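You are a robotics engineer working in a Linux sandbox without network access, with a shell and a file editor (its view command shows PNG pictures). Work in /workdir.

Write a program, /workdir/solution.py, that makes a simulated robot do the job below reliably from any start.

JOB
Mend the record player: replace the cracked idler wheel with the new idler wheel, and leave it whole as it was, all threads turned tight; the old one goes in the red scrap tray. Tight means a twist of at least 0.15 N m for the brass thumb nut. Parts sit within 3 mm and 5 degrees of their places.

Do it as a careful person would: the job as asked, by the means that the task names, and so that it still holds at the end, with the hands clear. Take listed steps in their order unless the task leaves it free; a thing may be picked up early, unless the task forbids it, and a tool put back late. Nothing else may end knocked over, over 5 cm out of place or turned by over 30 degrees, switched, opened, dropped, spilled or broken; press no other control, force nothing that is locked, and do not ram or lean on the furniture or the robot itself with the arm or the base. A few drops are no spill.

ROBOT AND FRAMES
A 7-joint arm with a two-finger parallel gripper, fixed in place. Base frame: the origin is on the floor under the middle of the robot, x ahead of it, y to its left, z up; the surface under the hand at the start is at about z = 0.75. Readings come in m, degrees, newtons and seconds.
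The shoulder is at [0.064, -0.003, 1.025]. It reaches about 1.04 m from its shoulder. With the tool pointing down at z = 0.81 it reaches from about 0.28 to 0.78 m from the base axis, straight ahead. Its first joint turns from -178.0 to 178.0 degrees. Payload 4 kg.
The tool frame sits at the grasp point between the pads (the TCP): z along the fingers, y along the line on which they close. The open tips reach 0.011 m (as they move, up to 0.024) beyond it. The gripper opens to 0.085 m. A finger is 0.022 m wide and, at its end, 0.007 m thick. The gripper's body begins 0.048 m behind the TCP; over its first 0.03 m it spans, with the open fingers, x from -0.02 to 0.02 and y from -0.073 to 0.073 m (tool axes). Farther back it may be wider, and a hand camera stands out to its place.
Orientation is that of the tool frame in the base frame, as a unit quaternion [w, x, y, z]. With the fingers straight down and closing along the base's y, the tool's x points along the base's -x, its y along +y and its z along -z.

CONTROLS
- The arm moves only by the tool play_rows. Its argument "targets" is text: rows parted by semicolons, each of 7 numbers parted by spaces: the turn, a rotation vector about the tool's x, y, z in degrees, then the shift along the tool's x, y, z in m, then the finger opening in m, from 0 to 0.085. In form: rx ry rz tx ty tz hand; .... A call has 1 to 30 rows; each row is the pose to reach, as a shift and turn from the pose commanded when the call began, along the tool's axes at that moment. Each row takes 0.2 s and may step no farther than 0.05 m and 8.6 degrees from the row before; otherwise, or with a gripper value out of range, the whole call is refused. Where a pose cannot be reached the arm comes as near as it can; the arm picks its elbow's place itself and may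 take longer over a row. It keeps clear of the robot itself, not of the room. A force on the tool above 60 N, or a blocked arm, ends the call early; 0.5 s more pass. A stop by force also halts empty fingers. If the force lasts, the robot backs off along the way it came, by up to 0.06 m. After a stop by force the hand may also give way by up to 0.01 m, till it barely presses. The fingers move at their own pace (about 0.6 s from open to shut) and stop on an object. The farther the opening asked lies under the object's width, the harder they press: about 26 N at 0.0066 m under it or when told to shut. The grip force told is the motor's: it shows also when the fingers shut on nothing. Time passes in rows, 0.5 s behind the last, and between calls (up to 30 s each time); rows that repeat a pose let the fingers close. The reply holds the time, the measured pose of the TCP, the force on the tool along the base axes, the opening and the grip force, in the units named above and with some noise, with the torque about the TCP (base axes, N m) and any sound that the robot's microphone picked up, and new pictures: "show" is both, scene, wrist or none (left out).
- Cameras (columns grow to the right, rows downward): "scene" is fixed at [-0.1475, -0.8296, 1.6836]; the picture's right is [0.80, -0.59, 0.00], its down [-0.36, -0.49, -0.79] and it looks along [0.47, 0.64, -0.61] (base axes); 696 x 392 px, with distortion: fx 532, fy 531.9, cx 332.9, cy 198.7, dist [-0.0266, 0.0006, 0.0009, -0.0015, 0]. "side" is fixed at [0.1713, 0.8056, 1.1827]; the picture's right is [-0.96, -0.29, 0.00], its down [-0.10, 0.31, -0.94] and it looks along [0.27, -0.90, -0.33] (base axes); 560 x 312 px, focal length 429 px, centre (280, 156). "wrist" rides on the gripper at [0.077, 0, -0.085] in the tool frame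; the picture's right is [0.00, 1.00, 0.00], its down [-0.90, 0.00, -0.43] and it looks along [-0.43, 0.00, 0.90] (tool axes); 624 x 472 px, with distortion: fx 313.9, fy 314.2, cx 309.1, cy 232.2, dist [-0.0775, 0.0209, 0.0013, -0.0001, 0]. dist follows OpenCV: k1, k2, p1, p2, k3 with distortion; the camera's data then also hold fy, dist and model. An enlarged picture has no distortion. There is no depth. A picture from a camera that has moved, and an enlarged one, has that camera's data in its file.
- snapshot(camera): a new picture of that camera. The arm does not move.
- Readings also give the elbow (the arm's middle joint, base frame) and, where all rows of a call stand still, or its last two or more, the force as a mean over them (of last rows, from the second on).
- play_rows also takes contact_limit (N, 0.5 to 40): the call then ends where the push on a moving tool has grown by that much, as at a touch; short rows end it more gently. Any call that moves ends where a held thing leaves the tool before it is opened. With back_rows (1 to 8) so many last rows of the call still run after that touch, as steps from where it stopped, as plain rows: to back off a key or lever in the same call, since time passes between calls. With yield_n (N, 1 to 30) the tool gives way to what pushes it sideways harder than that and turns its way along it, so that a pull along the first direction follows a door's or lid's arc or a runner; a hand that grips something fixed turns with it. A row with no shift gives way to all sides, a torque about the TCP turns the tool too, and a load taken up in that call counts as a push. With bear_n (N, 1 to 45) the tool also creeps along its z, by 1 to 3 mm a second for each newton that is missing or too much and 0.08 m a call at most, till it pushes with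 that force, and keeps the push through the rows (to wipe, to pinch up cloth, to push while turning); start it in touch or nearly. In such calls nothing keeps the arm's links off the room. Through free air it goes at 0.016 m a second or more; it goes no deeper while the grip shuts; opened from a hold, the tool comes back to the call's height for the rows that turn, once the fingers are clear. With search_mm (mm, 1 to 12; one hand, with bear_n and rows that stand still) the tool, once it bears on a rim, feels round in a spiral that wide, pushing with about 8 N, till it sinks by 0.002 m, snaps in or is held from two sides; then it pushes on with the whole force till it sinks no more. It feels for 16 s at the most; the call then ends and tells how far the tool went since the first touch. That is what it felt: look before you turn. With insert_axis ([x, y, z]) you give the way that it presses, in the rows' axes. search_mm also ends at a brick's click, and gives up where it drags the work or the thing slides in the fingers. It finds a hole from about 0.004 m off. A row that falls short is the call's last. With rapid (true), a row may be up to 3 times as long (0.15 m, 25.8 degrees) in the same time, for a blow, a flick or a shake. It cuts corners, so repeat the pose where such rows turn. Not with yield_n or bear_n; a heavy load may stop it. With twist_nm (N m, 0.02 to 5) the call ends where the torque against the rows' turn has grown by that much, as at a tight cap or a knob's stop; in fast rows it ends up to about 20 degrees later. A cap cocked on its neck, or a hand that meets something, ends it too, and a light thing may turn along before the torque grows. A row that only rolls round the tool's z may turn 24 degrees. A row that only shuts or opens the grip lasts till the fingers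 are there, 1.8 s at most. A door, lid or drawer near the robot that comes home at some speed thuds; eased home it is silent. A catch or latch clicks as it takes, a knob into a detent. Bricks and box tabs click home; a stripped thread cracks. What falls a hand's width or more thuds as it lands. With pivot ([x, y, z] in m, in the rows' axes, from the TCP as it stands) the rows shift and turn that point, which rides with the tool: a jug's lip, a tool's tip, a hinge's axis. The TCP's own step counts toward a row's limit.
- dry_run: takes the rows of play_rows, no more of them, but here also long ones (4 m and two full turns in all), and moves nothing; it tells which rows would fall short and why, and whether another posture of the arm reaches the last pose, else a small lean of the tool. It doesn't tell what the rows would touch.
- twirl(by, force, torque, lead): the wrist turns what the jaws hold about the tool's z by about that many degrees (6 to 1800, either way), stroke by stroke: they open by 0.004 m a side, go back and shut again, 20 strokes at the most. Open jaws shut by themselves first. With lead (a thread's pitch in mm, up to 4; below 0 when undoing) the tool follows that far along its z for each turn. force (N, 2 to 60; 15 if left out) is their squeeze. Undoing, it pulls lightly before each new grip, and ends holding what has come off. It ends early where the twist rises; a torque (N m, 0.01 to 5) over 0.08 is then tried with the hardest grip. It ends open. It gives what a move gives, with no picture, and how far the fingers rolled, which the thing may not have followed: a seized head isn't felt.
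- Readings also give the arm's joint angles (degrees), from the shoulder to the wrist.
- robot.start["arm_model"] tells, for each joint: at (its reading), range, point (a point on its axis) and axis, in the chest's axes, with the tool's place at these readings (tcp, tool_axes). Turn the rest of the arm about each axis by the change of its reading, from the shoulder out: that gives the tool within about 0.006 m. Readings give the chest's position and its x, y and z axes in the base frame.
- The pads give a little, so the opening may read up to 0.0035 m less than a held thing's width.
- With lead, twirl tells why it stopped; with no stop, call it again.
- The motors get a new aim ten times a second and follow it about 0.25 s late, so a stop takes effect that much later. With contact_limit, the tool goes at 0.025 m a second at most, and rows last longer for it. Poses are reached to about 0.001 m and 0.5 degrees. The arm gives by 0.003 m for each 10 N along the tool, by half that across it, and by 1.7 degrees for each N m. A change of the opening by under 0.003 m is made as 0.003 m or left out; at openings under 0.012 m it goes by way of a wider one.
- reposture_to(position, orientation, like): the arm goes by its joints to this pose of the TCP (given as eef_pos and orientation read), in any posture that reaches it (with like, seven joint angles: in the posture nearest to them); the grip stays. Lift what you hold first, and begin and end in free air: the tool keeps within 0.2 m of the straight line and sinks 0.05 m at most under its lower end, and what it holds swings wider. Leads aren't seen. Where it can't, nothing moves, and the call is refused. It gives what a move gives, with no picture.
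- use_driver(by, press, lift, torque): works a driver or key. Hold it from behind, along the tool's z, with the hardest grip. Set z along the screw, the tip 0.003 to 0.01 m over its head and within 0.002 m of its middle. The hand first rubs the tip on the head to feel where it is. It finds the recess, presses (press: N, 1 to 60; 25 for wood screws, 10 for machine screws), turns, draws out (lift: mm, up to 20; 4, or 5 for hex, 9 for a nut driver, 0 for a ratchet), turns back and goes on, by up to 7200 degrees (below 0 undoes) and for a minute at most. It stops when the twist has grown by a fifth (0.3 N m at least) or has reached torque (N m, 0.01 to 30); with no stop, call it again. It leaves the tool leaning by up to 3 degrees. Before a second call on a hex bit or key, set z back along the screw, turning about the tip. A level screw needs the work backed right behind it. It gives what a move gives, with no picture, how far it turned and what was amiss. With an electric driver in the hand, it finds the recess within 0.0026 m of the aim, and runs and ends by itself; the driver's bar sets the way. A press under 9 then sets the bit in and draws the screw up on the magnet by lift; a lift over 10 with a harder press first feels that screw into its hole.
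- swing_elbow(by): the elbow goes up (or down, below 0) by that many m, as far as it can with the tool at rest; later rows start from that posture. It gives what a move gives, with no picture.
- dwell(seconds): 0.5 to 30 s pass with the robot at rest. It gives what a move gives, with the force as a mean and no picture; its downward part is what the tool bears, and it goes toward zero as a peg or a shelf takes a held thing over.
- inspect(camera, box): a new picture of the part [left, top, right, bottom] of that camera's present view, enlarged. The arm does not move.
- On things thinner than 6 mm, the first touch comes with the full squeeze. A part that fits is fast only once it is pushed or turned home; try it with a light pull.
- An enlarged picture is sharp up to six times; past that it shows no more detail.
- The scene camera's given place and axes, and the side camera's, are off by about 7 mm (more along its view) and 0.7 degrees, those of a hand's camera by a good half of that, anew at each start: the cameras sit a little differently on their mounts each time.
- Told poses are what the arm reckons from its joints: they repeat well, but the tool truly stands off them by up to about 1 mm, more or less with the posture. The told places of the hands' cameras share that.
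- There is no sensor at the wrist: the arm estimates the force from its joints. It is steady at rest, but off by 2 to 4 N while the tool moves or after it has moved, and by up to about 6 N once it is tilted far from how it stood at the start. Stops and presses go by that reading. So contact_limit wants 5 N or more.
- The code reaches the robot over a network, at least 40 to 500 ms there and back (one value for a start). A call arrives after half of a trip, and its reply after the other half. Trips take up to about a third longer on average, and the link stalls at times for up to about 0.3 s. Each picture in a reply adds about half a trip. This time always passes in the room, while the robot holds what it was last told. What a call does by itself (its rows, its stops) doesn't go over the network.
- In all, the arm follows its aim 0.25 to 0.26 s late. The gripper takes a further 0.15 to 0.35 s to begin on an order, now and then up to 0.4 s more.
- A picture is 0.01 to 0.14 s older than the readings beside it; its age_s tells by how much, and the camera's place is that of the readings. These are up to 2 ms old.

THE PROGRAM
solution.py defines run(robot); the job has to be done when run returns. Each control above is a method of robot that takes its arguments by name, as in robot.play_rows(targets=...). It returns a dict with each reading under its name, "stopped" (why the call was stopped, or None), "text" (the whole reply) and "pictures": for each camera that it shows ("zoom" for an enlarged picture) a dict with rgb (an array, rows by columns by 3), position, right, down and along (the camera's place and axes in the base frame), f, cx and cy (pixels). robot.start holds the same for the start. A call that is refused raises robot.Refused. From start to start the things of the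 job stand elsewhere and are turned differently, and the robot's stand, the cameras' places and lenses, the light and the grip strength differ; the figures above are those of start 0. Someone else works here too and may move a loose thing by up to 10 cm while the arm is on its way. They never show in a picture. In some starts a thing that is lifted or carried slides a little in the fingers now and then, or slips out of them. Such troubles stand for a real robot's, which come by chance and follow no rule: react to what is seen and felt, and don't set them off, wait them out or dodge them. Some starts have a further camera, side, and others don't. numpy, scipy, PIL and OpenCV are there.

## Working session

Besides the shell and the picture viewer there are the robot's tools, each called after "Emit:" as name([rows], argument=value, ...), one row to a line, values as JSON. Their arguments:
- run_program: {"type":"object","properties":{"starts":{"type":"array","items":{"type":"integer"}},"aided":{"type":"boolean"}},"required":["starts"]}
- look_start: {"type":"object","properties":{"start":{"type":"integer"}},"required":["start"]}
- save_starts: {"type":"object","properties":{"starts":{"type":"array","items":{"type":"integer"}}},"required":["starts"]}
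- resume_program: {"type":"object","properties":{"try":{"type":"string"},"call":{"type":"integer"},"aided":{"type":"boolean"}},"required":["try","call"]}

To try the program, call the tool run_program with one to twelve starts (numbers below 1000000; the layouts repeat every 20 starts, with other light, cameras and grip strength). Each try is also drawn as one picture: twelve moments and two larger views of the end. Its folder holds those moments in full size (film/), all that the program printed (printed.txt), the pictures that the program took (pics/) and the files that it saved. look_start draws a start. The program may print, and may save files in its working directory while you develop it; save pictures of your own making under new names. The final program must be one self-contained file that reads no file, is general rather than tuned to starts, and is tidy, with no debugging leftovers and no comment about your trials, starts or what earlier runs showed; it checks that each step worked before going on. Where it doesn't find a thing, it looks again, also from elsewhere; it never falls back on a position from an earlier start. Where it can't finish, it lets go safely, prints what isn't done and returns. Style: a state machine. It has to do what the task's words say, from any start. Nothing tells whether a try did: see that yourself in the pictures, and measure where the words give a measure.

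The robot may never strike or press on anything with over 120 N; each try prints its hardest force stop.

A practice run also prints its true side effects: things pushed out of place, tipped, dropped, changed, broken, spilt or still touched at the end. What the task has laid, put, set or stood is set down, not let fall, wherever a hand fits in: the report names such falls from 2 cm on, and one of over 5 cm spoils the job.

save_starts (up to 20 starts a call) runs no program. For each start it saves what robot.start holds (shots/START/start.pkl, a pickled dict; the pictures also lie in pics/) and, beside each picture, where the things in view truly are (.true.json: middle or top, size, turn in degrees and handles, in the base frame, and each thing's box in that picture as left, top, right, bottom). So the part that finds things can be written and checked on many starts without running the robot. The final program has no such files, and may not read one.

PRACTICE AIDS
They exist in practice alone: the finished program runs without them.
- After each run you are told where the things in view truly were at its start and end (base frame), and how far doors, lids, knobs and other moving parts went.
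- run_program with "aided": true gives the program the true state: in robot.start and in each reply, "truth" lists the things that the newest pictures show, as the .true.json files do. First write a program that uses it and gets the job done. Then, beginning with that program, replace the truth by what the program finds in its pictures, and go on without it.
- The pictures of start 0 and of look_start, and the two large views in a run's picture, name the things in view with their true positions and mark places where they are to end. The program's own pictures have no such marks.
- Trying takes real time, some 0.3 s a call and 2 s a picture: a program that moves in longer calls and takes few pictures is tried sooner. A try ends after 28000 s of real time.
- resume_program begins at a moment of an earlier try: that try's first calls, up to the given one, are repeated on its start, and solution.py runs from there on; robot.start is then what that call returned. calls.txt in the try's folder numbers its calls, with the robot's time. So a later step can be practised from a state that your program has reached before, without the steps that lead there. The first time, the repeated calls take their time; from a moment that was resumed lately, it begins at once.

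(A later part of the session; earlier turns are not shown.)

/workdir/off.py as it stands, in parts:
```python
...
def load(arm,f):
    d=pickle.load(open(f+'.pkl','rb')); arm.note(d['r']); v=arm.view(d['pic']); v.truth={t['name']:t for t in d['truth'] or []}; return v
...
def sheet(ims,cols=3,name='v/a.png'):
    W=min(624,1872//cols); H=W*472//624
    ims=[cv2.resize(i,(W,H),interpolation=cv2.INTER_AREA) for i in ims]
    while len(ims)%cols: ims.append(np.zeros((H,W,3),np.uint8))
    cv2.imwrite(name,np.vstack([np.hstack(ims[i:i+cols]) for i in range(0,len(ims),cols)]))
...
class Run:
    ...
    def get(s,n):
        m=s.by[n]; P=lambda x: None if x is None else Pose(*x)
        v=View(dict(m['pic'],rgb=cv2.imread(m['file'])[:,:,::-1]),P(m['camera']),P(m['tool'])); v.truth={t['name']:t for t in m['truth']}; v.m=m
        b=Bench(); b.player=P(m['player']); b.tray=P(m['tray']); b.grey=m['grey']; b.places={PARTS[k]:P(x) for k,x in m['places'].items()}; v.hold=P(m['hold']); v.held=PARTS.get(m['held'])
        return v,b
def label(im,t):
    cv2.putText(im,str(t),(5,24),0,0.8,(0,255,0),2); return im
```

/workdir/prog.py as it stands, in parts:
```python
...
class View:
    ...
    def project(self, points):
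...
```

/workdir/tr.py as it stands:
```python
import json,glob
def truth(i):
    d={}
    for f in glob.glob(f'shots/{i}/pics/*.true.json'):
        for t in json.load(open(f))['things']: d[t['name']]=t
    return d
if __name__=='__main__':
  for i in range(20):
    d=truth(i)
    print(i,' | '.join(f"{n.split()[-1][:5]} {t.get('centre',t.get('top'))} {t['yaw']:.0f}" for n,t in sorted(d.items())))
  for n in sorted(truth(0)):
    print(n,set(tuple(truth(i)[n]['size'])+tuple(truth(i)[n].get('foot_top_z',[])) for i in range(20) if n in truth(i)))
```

Emit:
run_program(starts=[12,13,14,15,16,17,18,19,0,2,5,7], aided=true)

```text
start 12: the program ran to its end; ended at 330 s after 83 calls; force stops 0; side effects: none; picture: runs/016_start12/film.png
truly, at the start (base frame, m): portable record player middle [0.426, 0.007, 0.815], turned -86.0 degrees; new idler wheel middle [0.582, 0.258, 0.771], turned -177.0 degrees; record platter middle [0.428, 0.052, 0.846], turned -86.0 degrees; brass thumb nut middle [0.428, 0.052, 0.873], turned -86.0 degrees; red scrap tray top [0.564, -0.295, 0.754], turned -77.0 degrees
truly, at the end (base frame, m): portable record player middle [0.426, 0.007, 0.815], turned -86.0 degrees; new idler wheel middle [0.582, 0.258, 0.771], turned -177.0 degrees; record platter middle [0.428, 0.052, 0.846], turned -86.0 degrees; brass thumb nut middle [0.448, 0.002, 0.859], turned -8.0 degrees; red scrap tray top [0.564, -0.295, 0.754], turned -77.0 degrees; record player leaflet middle [0.76, -0.01, 0.883], turned -90.0 degrees; spares board middle [0.582, 0.258, 0.762], turned -87.0 degrees
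DROP thumb  [14.8 5.6 97.8] [51.9 16.9 46.0] 180
calls 83 sim 330 real 851

start 13: the program ran to its end; ended at 476 s after 186 calls; force stops 0; side effects: none; picture: runs/016_start13/film.png
truly, at the start (base frame, m): portable record player middle [0.41, 0.006, 0.815], turned -88.0 degrees; new idler wheel middle [0.585, 0.258, 0.771], turned -176.0 degrees; record platter middle [0.414, 0.051, 0.846], turned -88.0 degrees; brass thumb nut middle [0.414, 0.051, 0.873], turned -88.0 degrees; red scrap tray top [0.588, -0.316, 0.754], turned -83.0 degrees; red scrap tray middle [0.588, -0.316, 0.764], turned -83.0 degrees; record player leaflet middle [0.768, -0.015, 0.883], turned -87.0 degrees
truly, at the end (base frame, m): portable record player middle [0.41, 0.006, 0.815], turned -88.0 degrees; new idler wheel middle [0.585, 0.258, 0.771], turned -176.0 degrees; record platter middle [0.38, 0.292, 0.771], turned -56.0 degrees; white keeper cap middle [0.385, -0.027, 0.828], turned -157.0 degrees; brass thumb nut middle [0.463, -0.053, 0.826], turned 111.0 degrees; cracked idler wheel middle [0.373, 0.014, 0.83], turned -88.0 degrees; red scrap tray top [0.588, -0.316, 0.754], turned -83.0 degrees; record player leaflet middle [0.768, -0.015, 0.883], turned -87.0 degrees; spares board middle [0.585, 0.258, 0.762], turned -86.0 degrees
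DROP thumb  [70.2 29.9 71.4] [69.8 29.7 44.3] 1
[call 63 t 278] Could not take off the thumb nut: the thumb nut left the fingers (test)
DROP thumb  [46.5 17.9 84.2] [47.4 18.4 45.3] 0
[call 85 t 321] Could not take off the thumb nut: the thumb nut left the fingers (test)
DROP thumb  [36.3 15.2 84.8] [36.3 14.8 45.3] 0
[call 106 t 363] Could not take off the thumb nut: the thumb nut left the fingers (test)
[call 133 t 397] Could not take off the platter: the platter left the fingers
DROP keeper [60.2 -35.4 62.7] [76.6 -31.7 14.6] 87
calls 186 sim 476 real 1190

start 14: the program ran to its end; ended at 645 s after 319 calls; force stops 0; side effects: none; picture: runs/016_start14/film.png
truly, at the start (base frame, m): portable record player middle [0.383, -0.105, 0.815], turned -84.0 degrees; new idler wheel middle [0.632, 0.198, 0.771], turned -162.0 degrees; record platter middle [0.383, -0.06, 0.846], turned -84.0 degrees; brass thumb nut middle [0.383, -0.06, 0.873], turned -84.0 degrees; red scrap tray top [0.564, -0.358, 0.754], turned -79.0 degrees; red scrap tray middle [0.564, -0.358, 0.764], turned -79.0 degrees
truly, at the end (base frame, m): portable record player middle [0.382, -0.105, 0.815], turned -84.0 degrees; new idler wheel middle [0.345, -0.099, 0.83], turned 152.0 degrees; record platter middle [0.347, 0.224, 0.771], turned -36.0 degrees; white keeper cap middle [0.355, -0.128, 0.828], turned 15.0 degrees; brass thumb nut middle [0.438, -0.161, 0.826], turned -66.0 degrees; cracked idler wheel middle [0.536, -0.327, 0.758], turned -98.0 degrees; red scrap tray top [0.564, -0.358, 0.754], turned -79.0 degrees; red scrap tray middle [0.564, -0.358, 0.764], turned -79.0 degrees; record player leaflet middle [0.768, -0.106, 0.883], turned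 -92.0 degrees
DROP thumb  [52.8 23.0 82.9] [53.2 22.5 45.3] 0
[call 60 t 276] Could not take off the thumb nut: the thumb nut left the fingers (test)
DROP thumb  [34.9 15.4 85.9] [35.6 16.0 45.3] 0
[call 81 t 318] Could not take off the thumb nut: the thumb nut left the fingers (test)
DROP thumb  [25.9 11.0 98.6] [28.3 12.6 45.3] 0
[call 103 t 359] Could not take off the thumb nut: the thumb nut left the fingers (test)
DROP keeper [84.9 -27.4 53.4] [85.7 -26.9 12.6] 0
[call 153 t 425] Could not take off the keeper cap: the keeper cap left the fingers (test)
DROP keeper [47.9 -38.3 62.6] [48.4 -38.3 27.6] 0
[call 172 t 448] Could not take off the keeper cap: the keeper cap left the fingers (test)
DROP keeper [84.7 -28.5 53.6] [85.5 -28.9 12.6] 0
[call 191 t 472] Could not take off the keeper cap: the keeper cap left the fingers (test)
DROP cracke [274.5 121.1 11.4] [280.8 125.2 -57.2] 0
[call 225 t 515] Could not put the cracked wheel in the scrap tray: the cracked idler wheel left the fingers (test)
DROP new id [-35.7 35.5 95.2] [-34.5 36.9 8.8] 0
[call 247 t 545] Could not fit the new wheel: the new idler wheel left the fingers (test)
DROP keeper [98.0 -25.6 47.3] [94.6 -26.3 12.6] 0
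[call 284 t 594] Could not press the keeper cap on: the keeper cap left the fingers (test)
DROP keeper [60.1 -36.9 62.7] [64.6 -35.3 14.6] 88
calls 319 sim 645 real 1506

start 15: the program ran to its end; ended at 600 s after 244 calls; force stops 0; side effects: none; picture: runs/016_start15/film.png
truly, at the start (base frame, m): portable record player middle [0.355, 0.397, 0.815], turned -38.0 degrees; new idler wheel middle [0.389, 0.658, 0.771], turned -135.0 degrees; record platter middle [0.322, 0.429, 0.846], turned -38.0 degrees; brass thumb nut middle [0.322, 0.429, 0.873], turned -38.0 degrees; red scrap tray top [0.749, 0.229, 0.754], turned -72.0 degrees
truly, at the end (base frame, m): portable record player middle [0.355, 0.397, 0.815], turned -38.0 degrees; new idler wheel middle [0.389, 0.658, 0.771], turned -135.0 degrees; record platter middle [0.148, 0.603, 0.771], turned -16.0 degrees; white keeper cap middle [0.331, 0.361, 0.843], turned 42.0 degrees; brass thumb nut middle [0.434, 0.399, 0.826], turned -134.0 degrees; cracked idler wheel middle [0.324, 0.374, 0.83], turned -38.0 degrees; red scrap tray top [0.749, 0.229, 0.754], turned -72.0 degrees; spares board middle [0.389, 0.658, 0.762], turned -45.0 degrees
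DROP thumb  [60.0 25.8 82.4] [61.7 26.0 44.3] 1
[call 62 t 278] Could not take off the thumb nut: the thumb nut left the fingers (test)
DROP thumb  [30.2 10.0 98.3] [30.6 10.6 45.3] 0
[call 85 t 324] Could not take off the thumb nut: the thumb nut left the fingers (test)
DROP thumb  [23.8 8.5 98.2] [27.0 10.3 52.3] 40
[call 123 t 399] Could not take off the thumb nut: the thumb nut left the fingers (test)
DROP keeper [72.9 -32.0 59.6] [76.9 -30.8 12.6] 0
[call 172 t 474] Could not take off the keeper cap: the keeper cap left the fingers (test)
[call 207 t 538] Could not take off the keeper cap: the keeper cap does not show from close by
DROP keeper [35.9 -43.2 64.1] [49.1 -48.7 29.6] 87
calls 244 sim 600 real 1326

start 16: the program ran to its end; ended at 467 s after 144 calls; force stops 0; side effects: none; picture: runs/016_start16/film.png
truly, at the start (base frame, m): portable record player middle [0.423, 0.385, 0.815], turned -47.0 degrees; new idler wheel middle [0.344, 0.695, 0.771], turned -130.0 degrees; record platter middle [0.396, 0.421, 0.846], turned -47.0 degrees; brass thumb nut middle [0.396, 0.421, 0.873], turned -47.0 degrees; red scrap tray top [0.709, 0.298, 0.754], turned -75.0 degrees
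truly, at the end (base frame, m): portable record player middle [0.422, 0.385, 0.815], turned -47.0 degrees; new idler wheel middle [0.344, 0.695, 0.771], turned -130.0 degrees; record platter middle [0.395, 0.421, 0.846], turned -47.0 degrees; brass thumb nut middle [0.426, 0.41, 0.866], turned 62.0 degrees; red scrap tray top [0.709, 0.298, 0.754], turned -75.0 degrees; record player leaflet middle [0.653, 0.639, 0.883], turned -46.0 degrees; spares board middle [0.344, 0.695, 0.762], turned -40.0 degrees; red scrap tray middle [0.709, 0.298, 0.764], turned -75.0 degrees
DROP thumb  [51.7 22.6 83.4] [51.9 23.1 45.6] 0
[call 64 t 291] Could not take off the thumb nut: the thumb nut left the fingers (test)
DROP thumb  [23.9 7.3 97.5] [26.7 8.5 52.6] 42
[call 104 t 373] Could not take off the thumb nut: the thumb nut left the fingers (test)
DROP thumb  [18.3 7.8 98.3] [29.5 14.2 52.6] 90
calls 144 sim 467 real 1229

start 17: the program ran to its end; ended at 336 s after 79 calls; force stops 0; side effects: none; picture: runs/016_start17/film.png
truly, at the start (base frame, m): portable record player middle [0.377, -0.025, 0.815], turned -86.0 degrees; new idler wheel middle [0.586, 0.249, 0.771], turned 175.0 degrees; record platter middle [0.379, 0.021, 0.846], turned -86.0 degrees; brass thumb nut middle [0.379, 0.021, 0.873], turned -86.0 degrees; red scrap tray top [0.564, -0.315, 0.754], turned -69.0 degrees; red scrap tray middle [0.564, -0.315, 0.764], turned -69.0 degrees
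truly, at the end (base frame, m): portable record player middle [0.377, -0.025, 0.815], turned -86.0 degrees; new idler wheel middle [0.586, 0.249, 0.771], turned 175.0 degrees; record platter middle [0.379, 0.021, 0.846], turned -86.0 degrees; brass thumb nut middle [0.432, -0.08, 0.826], turned -150.0 degrees; red scrap tray top [0.564, -0.315, 0.754], turned -69.0 degrees; record player leaflet middle [0.76, -0.01, 0.883], turned -90.0 degrees; red scrap tray middle [0.564, -0.315, 0.764], turned -69.0 degrees
DROP thumb  [83.1 35.7 81.8] [103.9 46.2 12.5] 180
calls 79 sim 336 real 833

start 18: the program ran to its end; ended at 427 s after 134 calls; force stops 0; side effects: none; picture: runs/016_start18/film.png
truly, at the start (base frame, m): portable record player middle [0.424, 0.298, 0.815], turned -48.0 degrees; new idler wheel middle [0.35, 0.543, 0.771], turned -134.0 degrees; record platter middle [0.397, 0.335, 0.846], turned -48.0 degrees; brass thumb nut middle [0.397, 0.335, 0.873], turned -48.0 degrees; red scrap tray top [0.699, 0.167, 0.754], turned -48.0 degrees; spares board middle [0.35, 0.543, 0.762], turned -44.0 degrees
truly, at the end (base frame, m): portable record player middle [0.424, 0.298, 0.815], turned -48.0 degrees; new idler wheel middle [0.35, 0.543, 0.771], turned -134.0 degrees; record platter middle [0.397, 0.335, 0.846], turned -48.0 degrees; brass thumb nut middle [0.429, 0.325, 0.866], turned -120.0 degrees; red scrap tray top [0.699, 0.167, 0.754], turned -48.0 degrees; record player leaflet middle [0.644, 0.499, 0.883], turned -45.0 degrees; spares board middle [0.35, 0.543, 0.762], turned -44.0 degrees
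[call 58 t 284] Could not take off the thumb nut: the thumb nut left the fingers
[call 76 t 324] Could not take off the thumb nut: the thumb nut left the fingers
DROP thumb  [57.8 24.4 82.4] [61.5 26.6 44.6] 1
[call 98 t 359] Could not take off the thumb nut: the thumb nut left the fingers (test)
DROP thumb  [11.0 3.9 102.5] [29.2 17.0 52.6] 90
calls 134 sim 427 real 1131

start 19: the program ran to its end; ended at 555 s after 210 calls; force stops 0; side effects: none; picture: runs/016_start19/film.png
truly, at the start (base frame, m): portable record player middle [0.339, 0.404, 0.815], turned -35.0 degrees; new idler wheel middle [0.227, 0.668, 0.771], turned -125.0 degrees; record platter middle [0.305, 0.434, 0.846], turned -35.0 degrees; brass thumb nut middle [0.305, 0.434, 0.873], turned -35.0 degrees; red scrap tray top [0.593, 0.27, 0.754], turned -46.0 degrees
truly, at the end (base frame, m): portable record player middle [0.34, 0.404, 0.815], turned -35.0 degrees; new idler wheel middle [0.227, 0.668, 0.771], turned -125.0 degrees; record platter middle [0.445, 0.125, 0.771], turned -78.0 degrees; white keeper cap middle [0.321, 0.381, 0.843], turned -89.0 degrees; brass thumb nut middle [0.418, 0.411, 0.826], turned -151.0 degrees; cracked idler wheel middle [0.31, 0.379, 0.83], turned -35.0 degrees; red scrap tray top [0.593, 0.27, 0.754], turned -46.0 degrees; record player leaflet middle [0.529, 0.623, 0.883], turned -43.0 degrees; spares board middle [0.227, 0.668, 0.762], turned -35.0 degrees; red scrap tray middle [0.593, 0.27, 0.764], turned -46.0 degrees
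DROP thumb  [94.4 40.1 82.3] [94.9 41.0 12.4] 0
[call 63 t 290] Could not take off the thumb nut: the thumb nut left the fingers (test)
DROP thumb  [30.1 11.7 97.7] [30.1 11.5 45.4] 0
[call 85 t 337] Could not take off the thumb nut: the thumb nut left the fingers (test)
DROP thumb  [29.9 11.4 97.9] [30.1 11.5 45.4] 0
[call 107 t 384] Could not take off the thumb nut: the thumb nut left the fingers (test)
DROP keeper [35.0 -43.0 62.5] [35.9 -41.5 33.7] 23
[call 174 t 495] Could not take off the keeper cap: the keeper cap left the fingers (test)
DROP keeper [35.1 -42.9 63.0] [42.2 -34.7 29.7] 87
calls 210 sim 555 real 1380

start 0: the program ran to its end; ended at 309 s after 80 calls; force stops 0; side effects: none; picture: runs/016_start0/film.png
truly, at the start (base frame, m): portable record player middle [0.388, -0.012, 0.815], turned -97.0 degrees; new idler wheel middle [0.59, 0.29, 0.771], turned 180.0 degrees; record platter middle [0.399, 0.032, 0.846], turned -97.0 degrees; brass thumb nut middle [0.399, 0.032, 0.873], turned -97.0 degrees; red scrap tray top [0.582, -0.27, 0.754], turned -109.0 degrees; spares board middle [0.59, 0.29, 0.762], turned -90.0 degrees
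truly, at the end (base frame, m): portable record player middle [0.388, -0.012, 0.815], turned -97.0 degrees; new idler wheel middle [0.59, 0.29, 0.771], turned 180.0 degrees; record platter middle [0.399, 0.033, 0.846], turned -97.0 degrees; brass thumb nut middle [0.424, -0.062, 0.833], turned -161.0 degrees; red scrap tray top [0.582, -0.27, 0.754], turned -109.0 degrees; red scrap tray middle [0.582, -0.27, 0.764], turned -109.0 degrees; record player leaflet middle [0.762, 0.042, 0.883], turned -91.0 degrees
DROP thumb  [83.9 36.0 82.3] [89.8 38.0 19.4] 90
calls 80 sim 309 real 870

start 2: the program ran to its end; ended at 396 s after 125 calls; force stops 0; side effects: none; picture: runs/016_start2/film.png
truly, at the start (base frame, m): portable record player middle [0.272, 0.348, 0.815], turned -39.0 degrees; new idler wheel middle [0.237, 0.661, 0.771], turned -135.0 degrees; record platter middle [0.24, 0.381, 0.846], turned -39.0 degrees; brass thumb nut middle [0.24, 0.381, 0.873], turned -39.0 degrees; red scrap tray top [0.617, 0.258, 0.754], turned -47.0 degrees; spares board middle [0.237, 0.661, 0.762], turned -45.0 degrees
truly, at the end (base frame, m): portable record player middle [0.272, 0.348, 0.815], turned -39.0 degrees; new idler wheel middle [0.237, 0.661, 0.771], turned -135.0 degrees; record platter middle [0.24, 0.381, 0.846], turned -39.0 degrees; brass thumb nut middle [0.279, 0.37, 0.866], turned -92.0 degrees; red scrap tray top [0.617, 0.258, 0.754], turned -47.0 degrees; spares board middle [0.237, 0.661, 0.762], turned -45.0 degrees; record player leaflet middle [0.554, 0.603, 0.883], turned -47.0 degrees
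DROP thumb  [90.2 38.2 82.3] [90.1 38.2 12.2] 0
[call 66 t 285] Could not take off the thumb nut: the thumb nut left the fingers (test)
DROP thumb  [41.6 15.4 85.0] [41.0 15.0 45.2] 0
[call 88 t 329] Could not take off the thumb nut: the thumb nut left the fingers (test)
DROP thumb  [9.8 5.0 98.5] [37.5 16.1 52.2] 90
calls 125 sim 396 real 1049

start 5: the program ran to its end; ended at 820 s after 404 calls; force stops 0; side effects: none; picture: runs/016_start5/film.png
truly, at the start (base frame, m): portable record player middle [0.485, -0.067, 0.815], turned -85.0 degrees; new idler wheel middle [0.589, 0.2, 0.771], turned 175.0 degrees; record platter middle [0.486, -0.022, 0.846], turned -85.0 degrees; brass thumb nut middle [0.486, -0.022, 0.873], turned -85.0 degrees; red scrap tray top [0.591, -0.364, 0.754], turned -95.0 degrees; red scrap tray middle [0.591, -0.364, 0.764], turned -95.0 degrees
truly, at the end (base frame, m): portable record player middle [0.485, -0.067, 0.815], turned -85.0 degrees; new idler wheel middle [0.447, -0.061, 0.83], turned 92.0 degrees; record platter middle [0.486, -0.022, 0.846], turned -84.0 degrees; brass thumb nut middle [0.496, -0.058, 0.866], turned 16.0 degrees; cracked idler wheel middle [0.592, -0.364, 0.758], turned -137.0 degrees; red scrap tray top [0.591, -0.364, 0.754], turned -95.0 degrees; record player leaflet middle [0.76, -0.06, 0.883], turned -90.0 degrees; spares board middle [0.589, 0.199, 0.762], turned -95.0 degrees
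DROP thumb  [100.7 42.6 70.4] [100.2 42.7 12.4] 0
[call 63 t 286] Could not take off the thumb nut: the thumb nut left the fingers (test)
DROP thumb  [40.7 16.0 84.6] [43.8 17.5 45.4] 0
[call 85 t 332] Could not take off the thumb nut: the thumb nut left the fingers (test)
DROP thumb  [42.2 15.2 83.8] [41.6 15.7 45.4] 0
[call 107 t 377] Could not take off the thumb nut: the thumb nut left the fingers (test)
DROP keeper [47.4 -39.0 63.4] [50.9 -38.3 27.7] 0
[call 157 t 450] Could not take off the keeper cap: the keeper cap left the fingers (test)
DROP keeper [72.3 -32.6 61.0] [74.7 -31.6 12.7] 0
[call 176 t 478] Could not take off the keeper cap: the keeper cap left the fingers (test)
DROP keeper [85.2 -28.0 54.4] [86.1 -27.7 12.7] 0
[call 195 t 506] Could not take off the keeper cap: the keeper cap left the fingers (test)
DROP cracke [148.8 -3.9 82.2] [154.3 0.7 50.9] 0
[call 228 t 551] Could not put the cracked wheel in the scrap tray: the cracked idler wheel left the fingers (test)
DROP new id [-39.6 3.9 95.2] [-37.9 7.6 8.9] 0
[call 265 t 611] Could not fit the new wheel: the new idler wheel left the fingers (test)
DROP keeper [47.7 -38.3 62.5] [46.8 -38.1 27.7] 0
[call 298 t 656] Could not press the keeper cap on: the keeper cap left the fingers (test)
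DROP keeper [72.5 -30.9 60.7] [69.6 -31.4 12.7] 0
[call 317 t 684] Could not press the keeper cap on: the keeper cap left the fingers (test)
DROP keeper [72.4 -32.0 60.1] [69.4 -33.4 12.7] 0
[call 336 t 712] Could not press the keeper cap on: the keeper cap left the fingers (test)
DROP thumb  [12.1 4.8 97.4] [36.4 7.5 52.4] 90
calls 404 sim 820 real 1959

start 7: the program ran to its end; ended at 1530 s after 608 calls; force stops 0; side effects: none; picture: runs/016_start7/film.png
truly, at the start (base frame, m): portable record player middle [0.328, 0.304, 0.815], turned -39.0 degrees; new idler wheel middle [0.283, 0.622, 0.771], turned -135.0 degrees; record platter middle [0.296, 0.336, 0.846], turned -39.0 degrees; brass thumb nut middle [0.296, 0.336, 0.873], turned -39.0 degrees; red scrap tray top [0.641, 0.197, 0.754], turned -41.0 degrees
truly, at the end (base frame, m): portable record player middle [0.328, 0.304, 0.815], turned -39.0 degrees; new idler wheel middle [0.283, 0.622, 0.771], turned -135.0 degrees; record platter middle [0.296, 0.336, 0.846], turned -39.0 degrees; brass thumb nut middle [0.306, 0.331, 0.88], turned 79.0 degrees; red scrap tray top [0.641, 0.197, 0.754], turned -41.0 degrees; red scrap tray middle [0.641, 0.197, 0.764], turned -41.0 degrees
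[call 55 t 276] Could not take off the thumb nut: the thumb nut left the fingers
[call 106 t 416] Could not take off the thumb nut: the thumb nut is nowhere to be seen
[call 152 t 518] Could not take off the thumb nut: the thumb nut is nowhere to be seen
[call 195 t 611] Could not take off the thumb nut: the thumb nut is nowhere to be seen
[call 233 t 699] Could not take off the thumb nut: the thumb nut is nowhere to be seen
[call 275 t 790] Could not take off the thumb nut: the thumb nut is nowhere to be seen
[call 317 t 886] Could not take off the thumb nut: the thumb nut is nowhere to be seen
[call 361 t 982] Could not take off the thumb nut: the thumb nut is nowhere to be seen
[call 400 t 1068] Could not take off the thumb nut: the thumb nut is nowhere to be seen
[call 441 t 1154] Could not take off the thumb nut: the thumb nut is nowhere to be seen
[call 486 t 1257] Could not take off the thumb nut: the thumb nut is nowhere to be seen
[call 526 t 1348] Could not take off the thumb nut: the thumb nut is nowhere to be seen
[call 568 t 1444] Could not take off the thumb nut: the thumb nut is nowhere to be seen
[call 607 t 1527] Could not take off the thumb nut: the thumb nut is nowhere to be seen
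Not done: take off the thumb nut; take off the platter; take off the keeper cap; put the cracked wheel in the scrap tray; fit the new wheel; press the keeper cap on; put the platter back; put the thumb nut on the spindle; turn the thumb nut tight
calls 608 sim 1530 real 2653
```

```bash
cd /workdir && for s in 12 17 16 18 0 2 5 15 13 14 19; do python - $s <<'E'
import sys,pickle
m=pickle.load(open(f'/workdir/runs/016_start{sys.argv[1]}/views.pkl','rb')); print(sys.argv[1],[x['n'] for x in m[-7:]])
E
done; grep -E "PICK|SETB" runs/016_start7/log.txt | head -3; python - <<'E'
from off import *
ims=[]
for s in (12,17,16,0,5):
    r=Run(f'016_start{s}')
    for m in [r.meta[k] for k in (-6,-4,-3,-1)]: ims.append(label(r.get(m['n'])[0].rgb[:,:,::-1].astype(np.uint8).copy(),f'{s} {m["n"]}'))
sheet(ims,4)
E
```

```text
12 [66, 67, 68, 71, 74, 77, 81]
17 [62, 63, 64, 67, 70, 73, 77]
16 [127, 128, 129, 132, 135, 138, 142]
18 [117, 118, 119, 122, 125, 128, 132]
0 [63, 64, 65, 68, 71, 74, 78]
2 [108, 109, 110, 113, 116, 119, 123]
5 [387, 388, 389, 392, 395, 398, 402]
15 [227, 228, 229, 232, 235, 238, 242]
13 [169, 170, 171, 174, 177, 180, 184]
14 [302, 303, 304, 307, 310, 313, 317]
19 [193, 194, 195, 198, 201, 204, 208]
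 23   38.6   PICK new idler wheel True [282.0 622.3 774.1] 0 | true [283.0 622.0 775.5] 0
 55  275.8 SETBACK the thumb nut left the fingers
 63  298.5   PICK thumb nut False None None | true [306.0 331.0 886.0] 41
```

View /workdir/v/a.png

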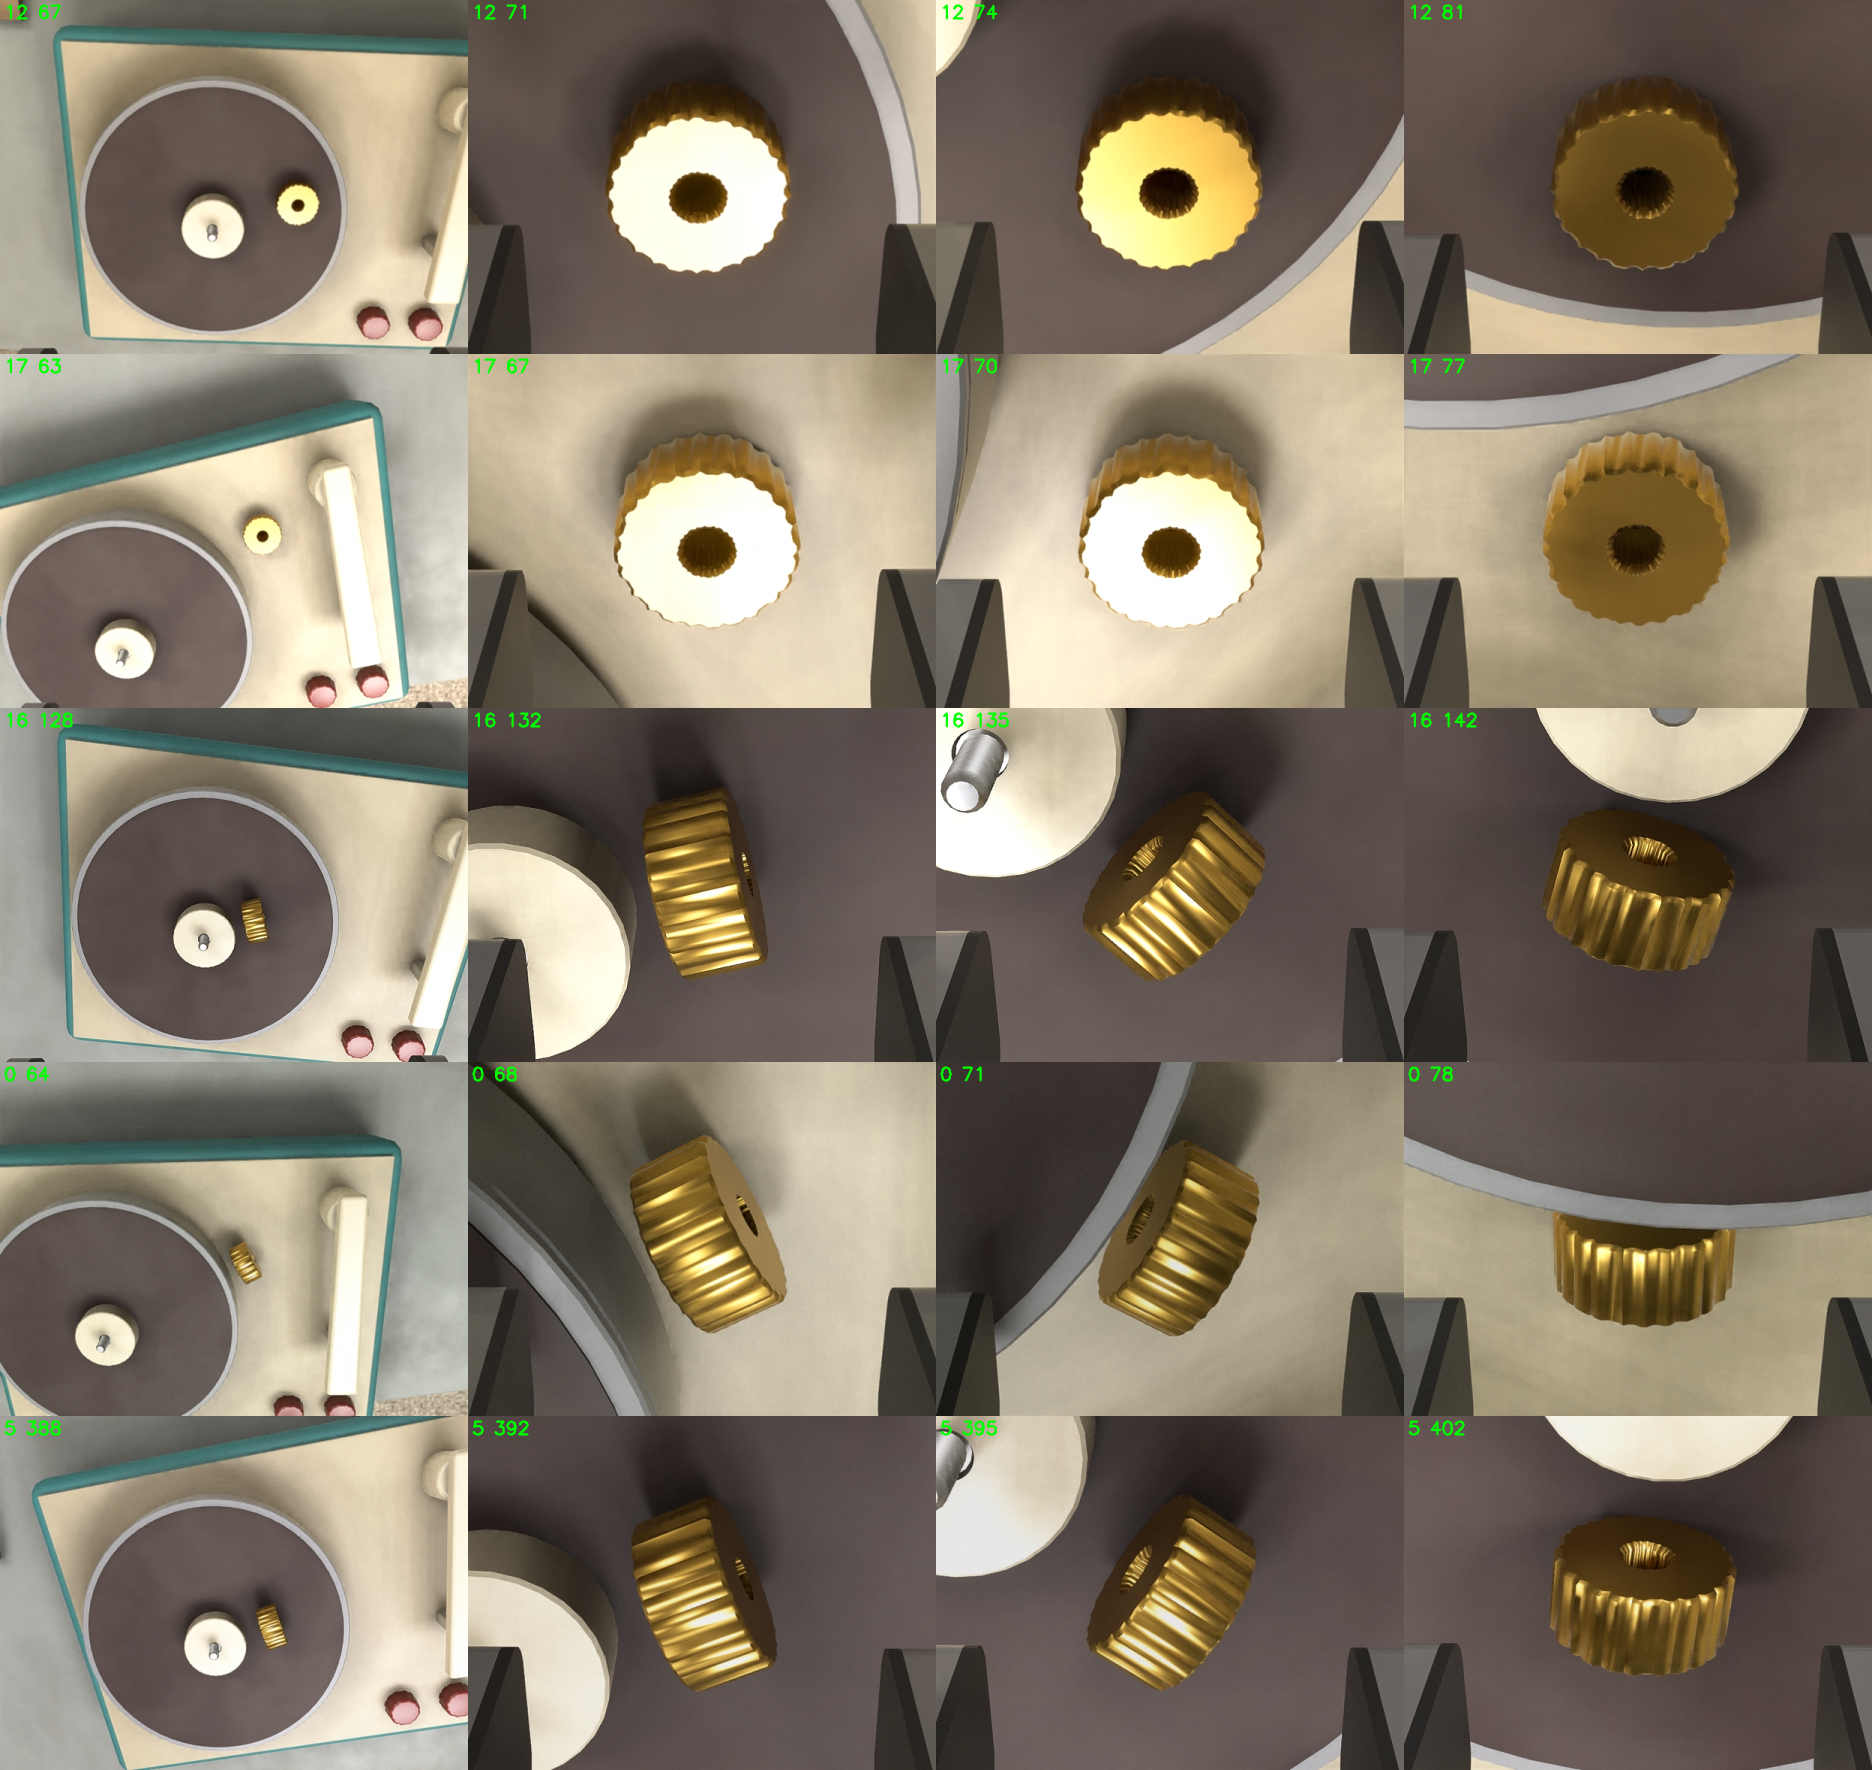

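```bash
cd /workdir && python - <<'E'
from off import *
ims=[]
im=lambda r,n,t: label(r.get(n)[0].rgb[:,:,::-1].astype(np.uint8).copy(),f'{t} {n}')
for s in (13,15,19):
    r=Run(f'016_start{s}')
    for m in [r.meta[k] for k in (-6,-4,-3,-1)]: ims.append(im(r,m['n'],s))
r=Run('016_start7'); ns=[m['n'] for m in r.meta if 55<m['n']<64]; print(ns); ims+=[im(r,ns[0],7),im(r,ns[1],7)]
r=Run('016_start2'); ns=[m['n'] for m in r.meta if 'look_at' in m['tag'] and m['n']>66]; ims+=[im(r,ns[0],2),im(r,ns[1],2)]
sheet(ims,4)
E
```

```text
[63]Traceback (most recent call last):
  File "<stdin>", line 7, in <module>
IndexError: list index out of range
```

View /workdir/v/a.png

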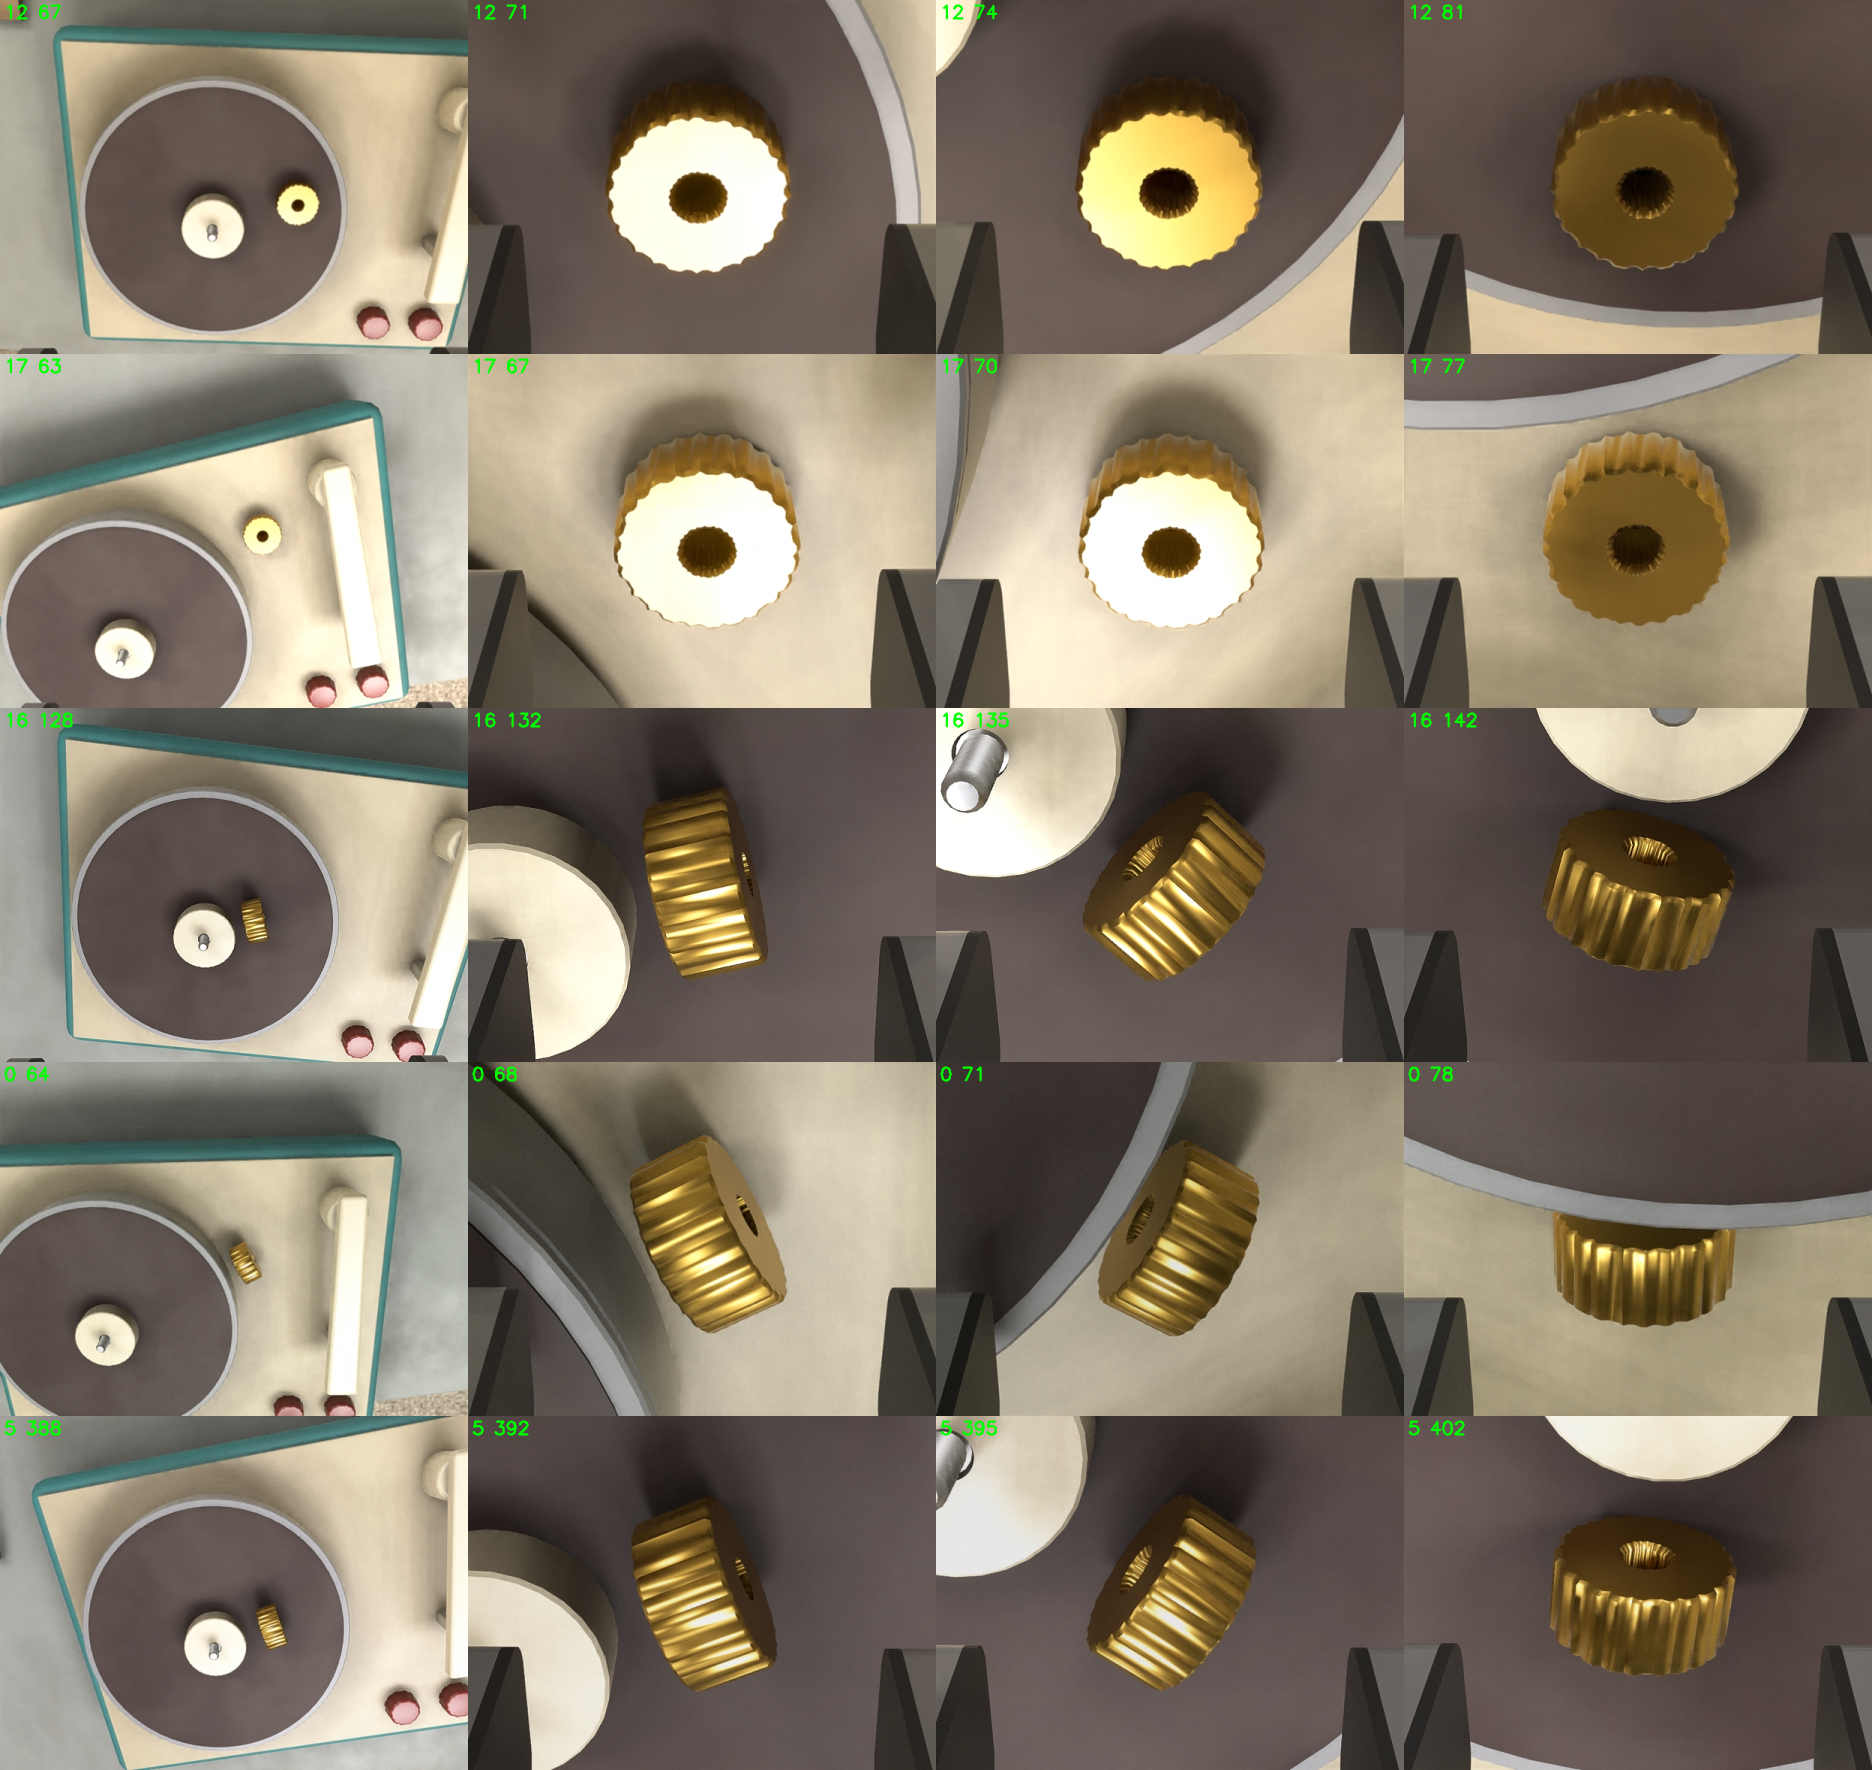

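```bash
cd /workdir && python - <<'E'
from off import *
ims=[]
im=lambda r,n,t: label(r.get(n)[0].rgb[:,:,::-1].astype(np.uint8).copy(),f'{t} {n}')
for s in (13,15,19):
    r=Run(f'016_start{s}')
    for m in [r.meta[k] for k in (-6,-4,-3,-1)]: ims.append(im(r,m['n'],s))
r=Run('016_start7'); ims+=[im(r,63,7)]; x=r.get(63)[0]; u=x.project(np.array([.306,.331,.88])).astype(int); ims.append(cv2.resize(ims[-1][u[1]-59:u[1]+59,u[0]-78:u[0]+78],(624,472),interpolation=cv2.INTER_CUBIC))
r=Run('016_start2'); ns=[m['n'] for m in r.meta if 'look_at' in m['tag'] and m['n']>66]; ims+=[im(r,ns[0],2),im(r,ns[1],2)]
sheet(ims,4)
E
```

```text
(no output)
```

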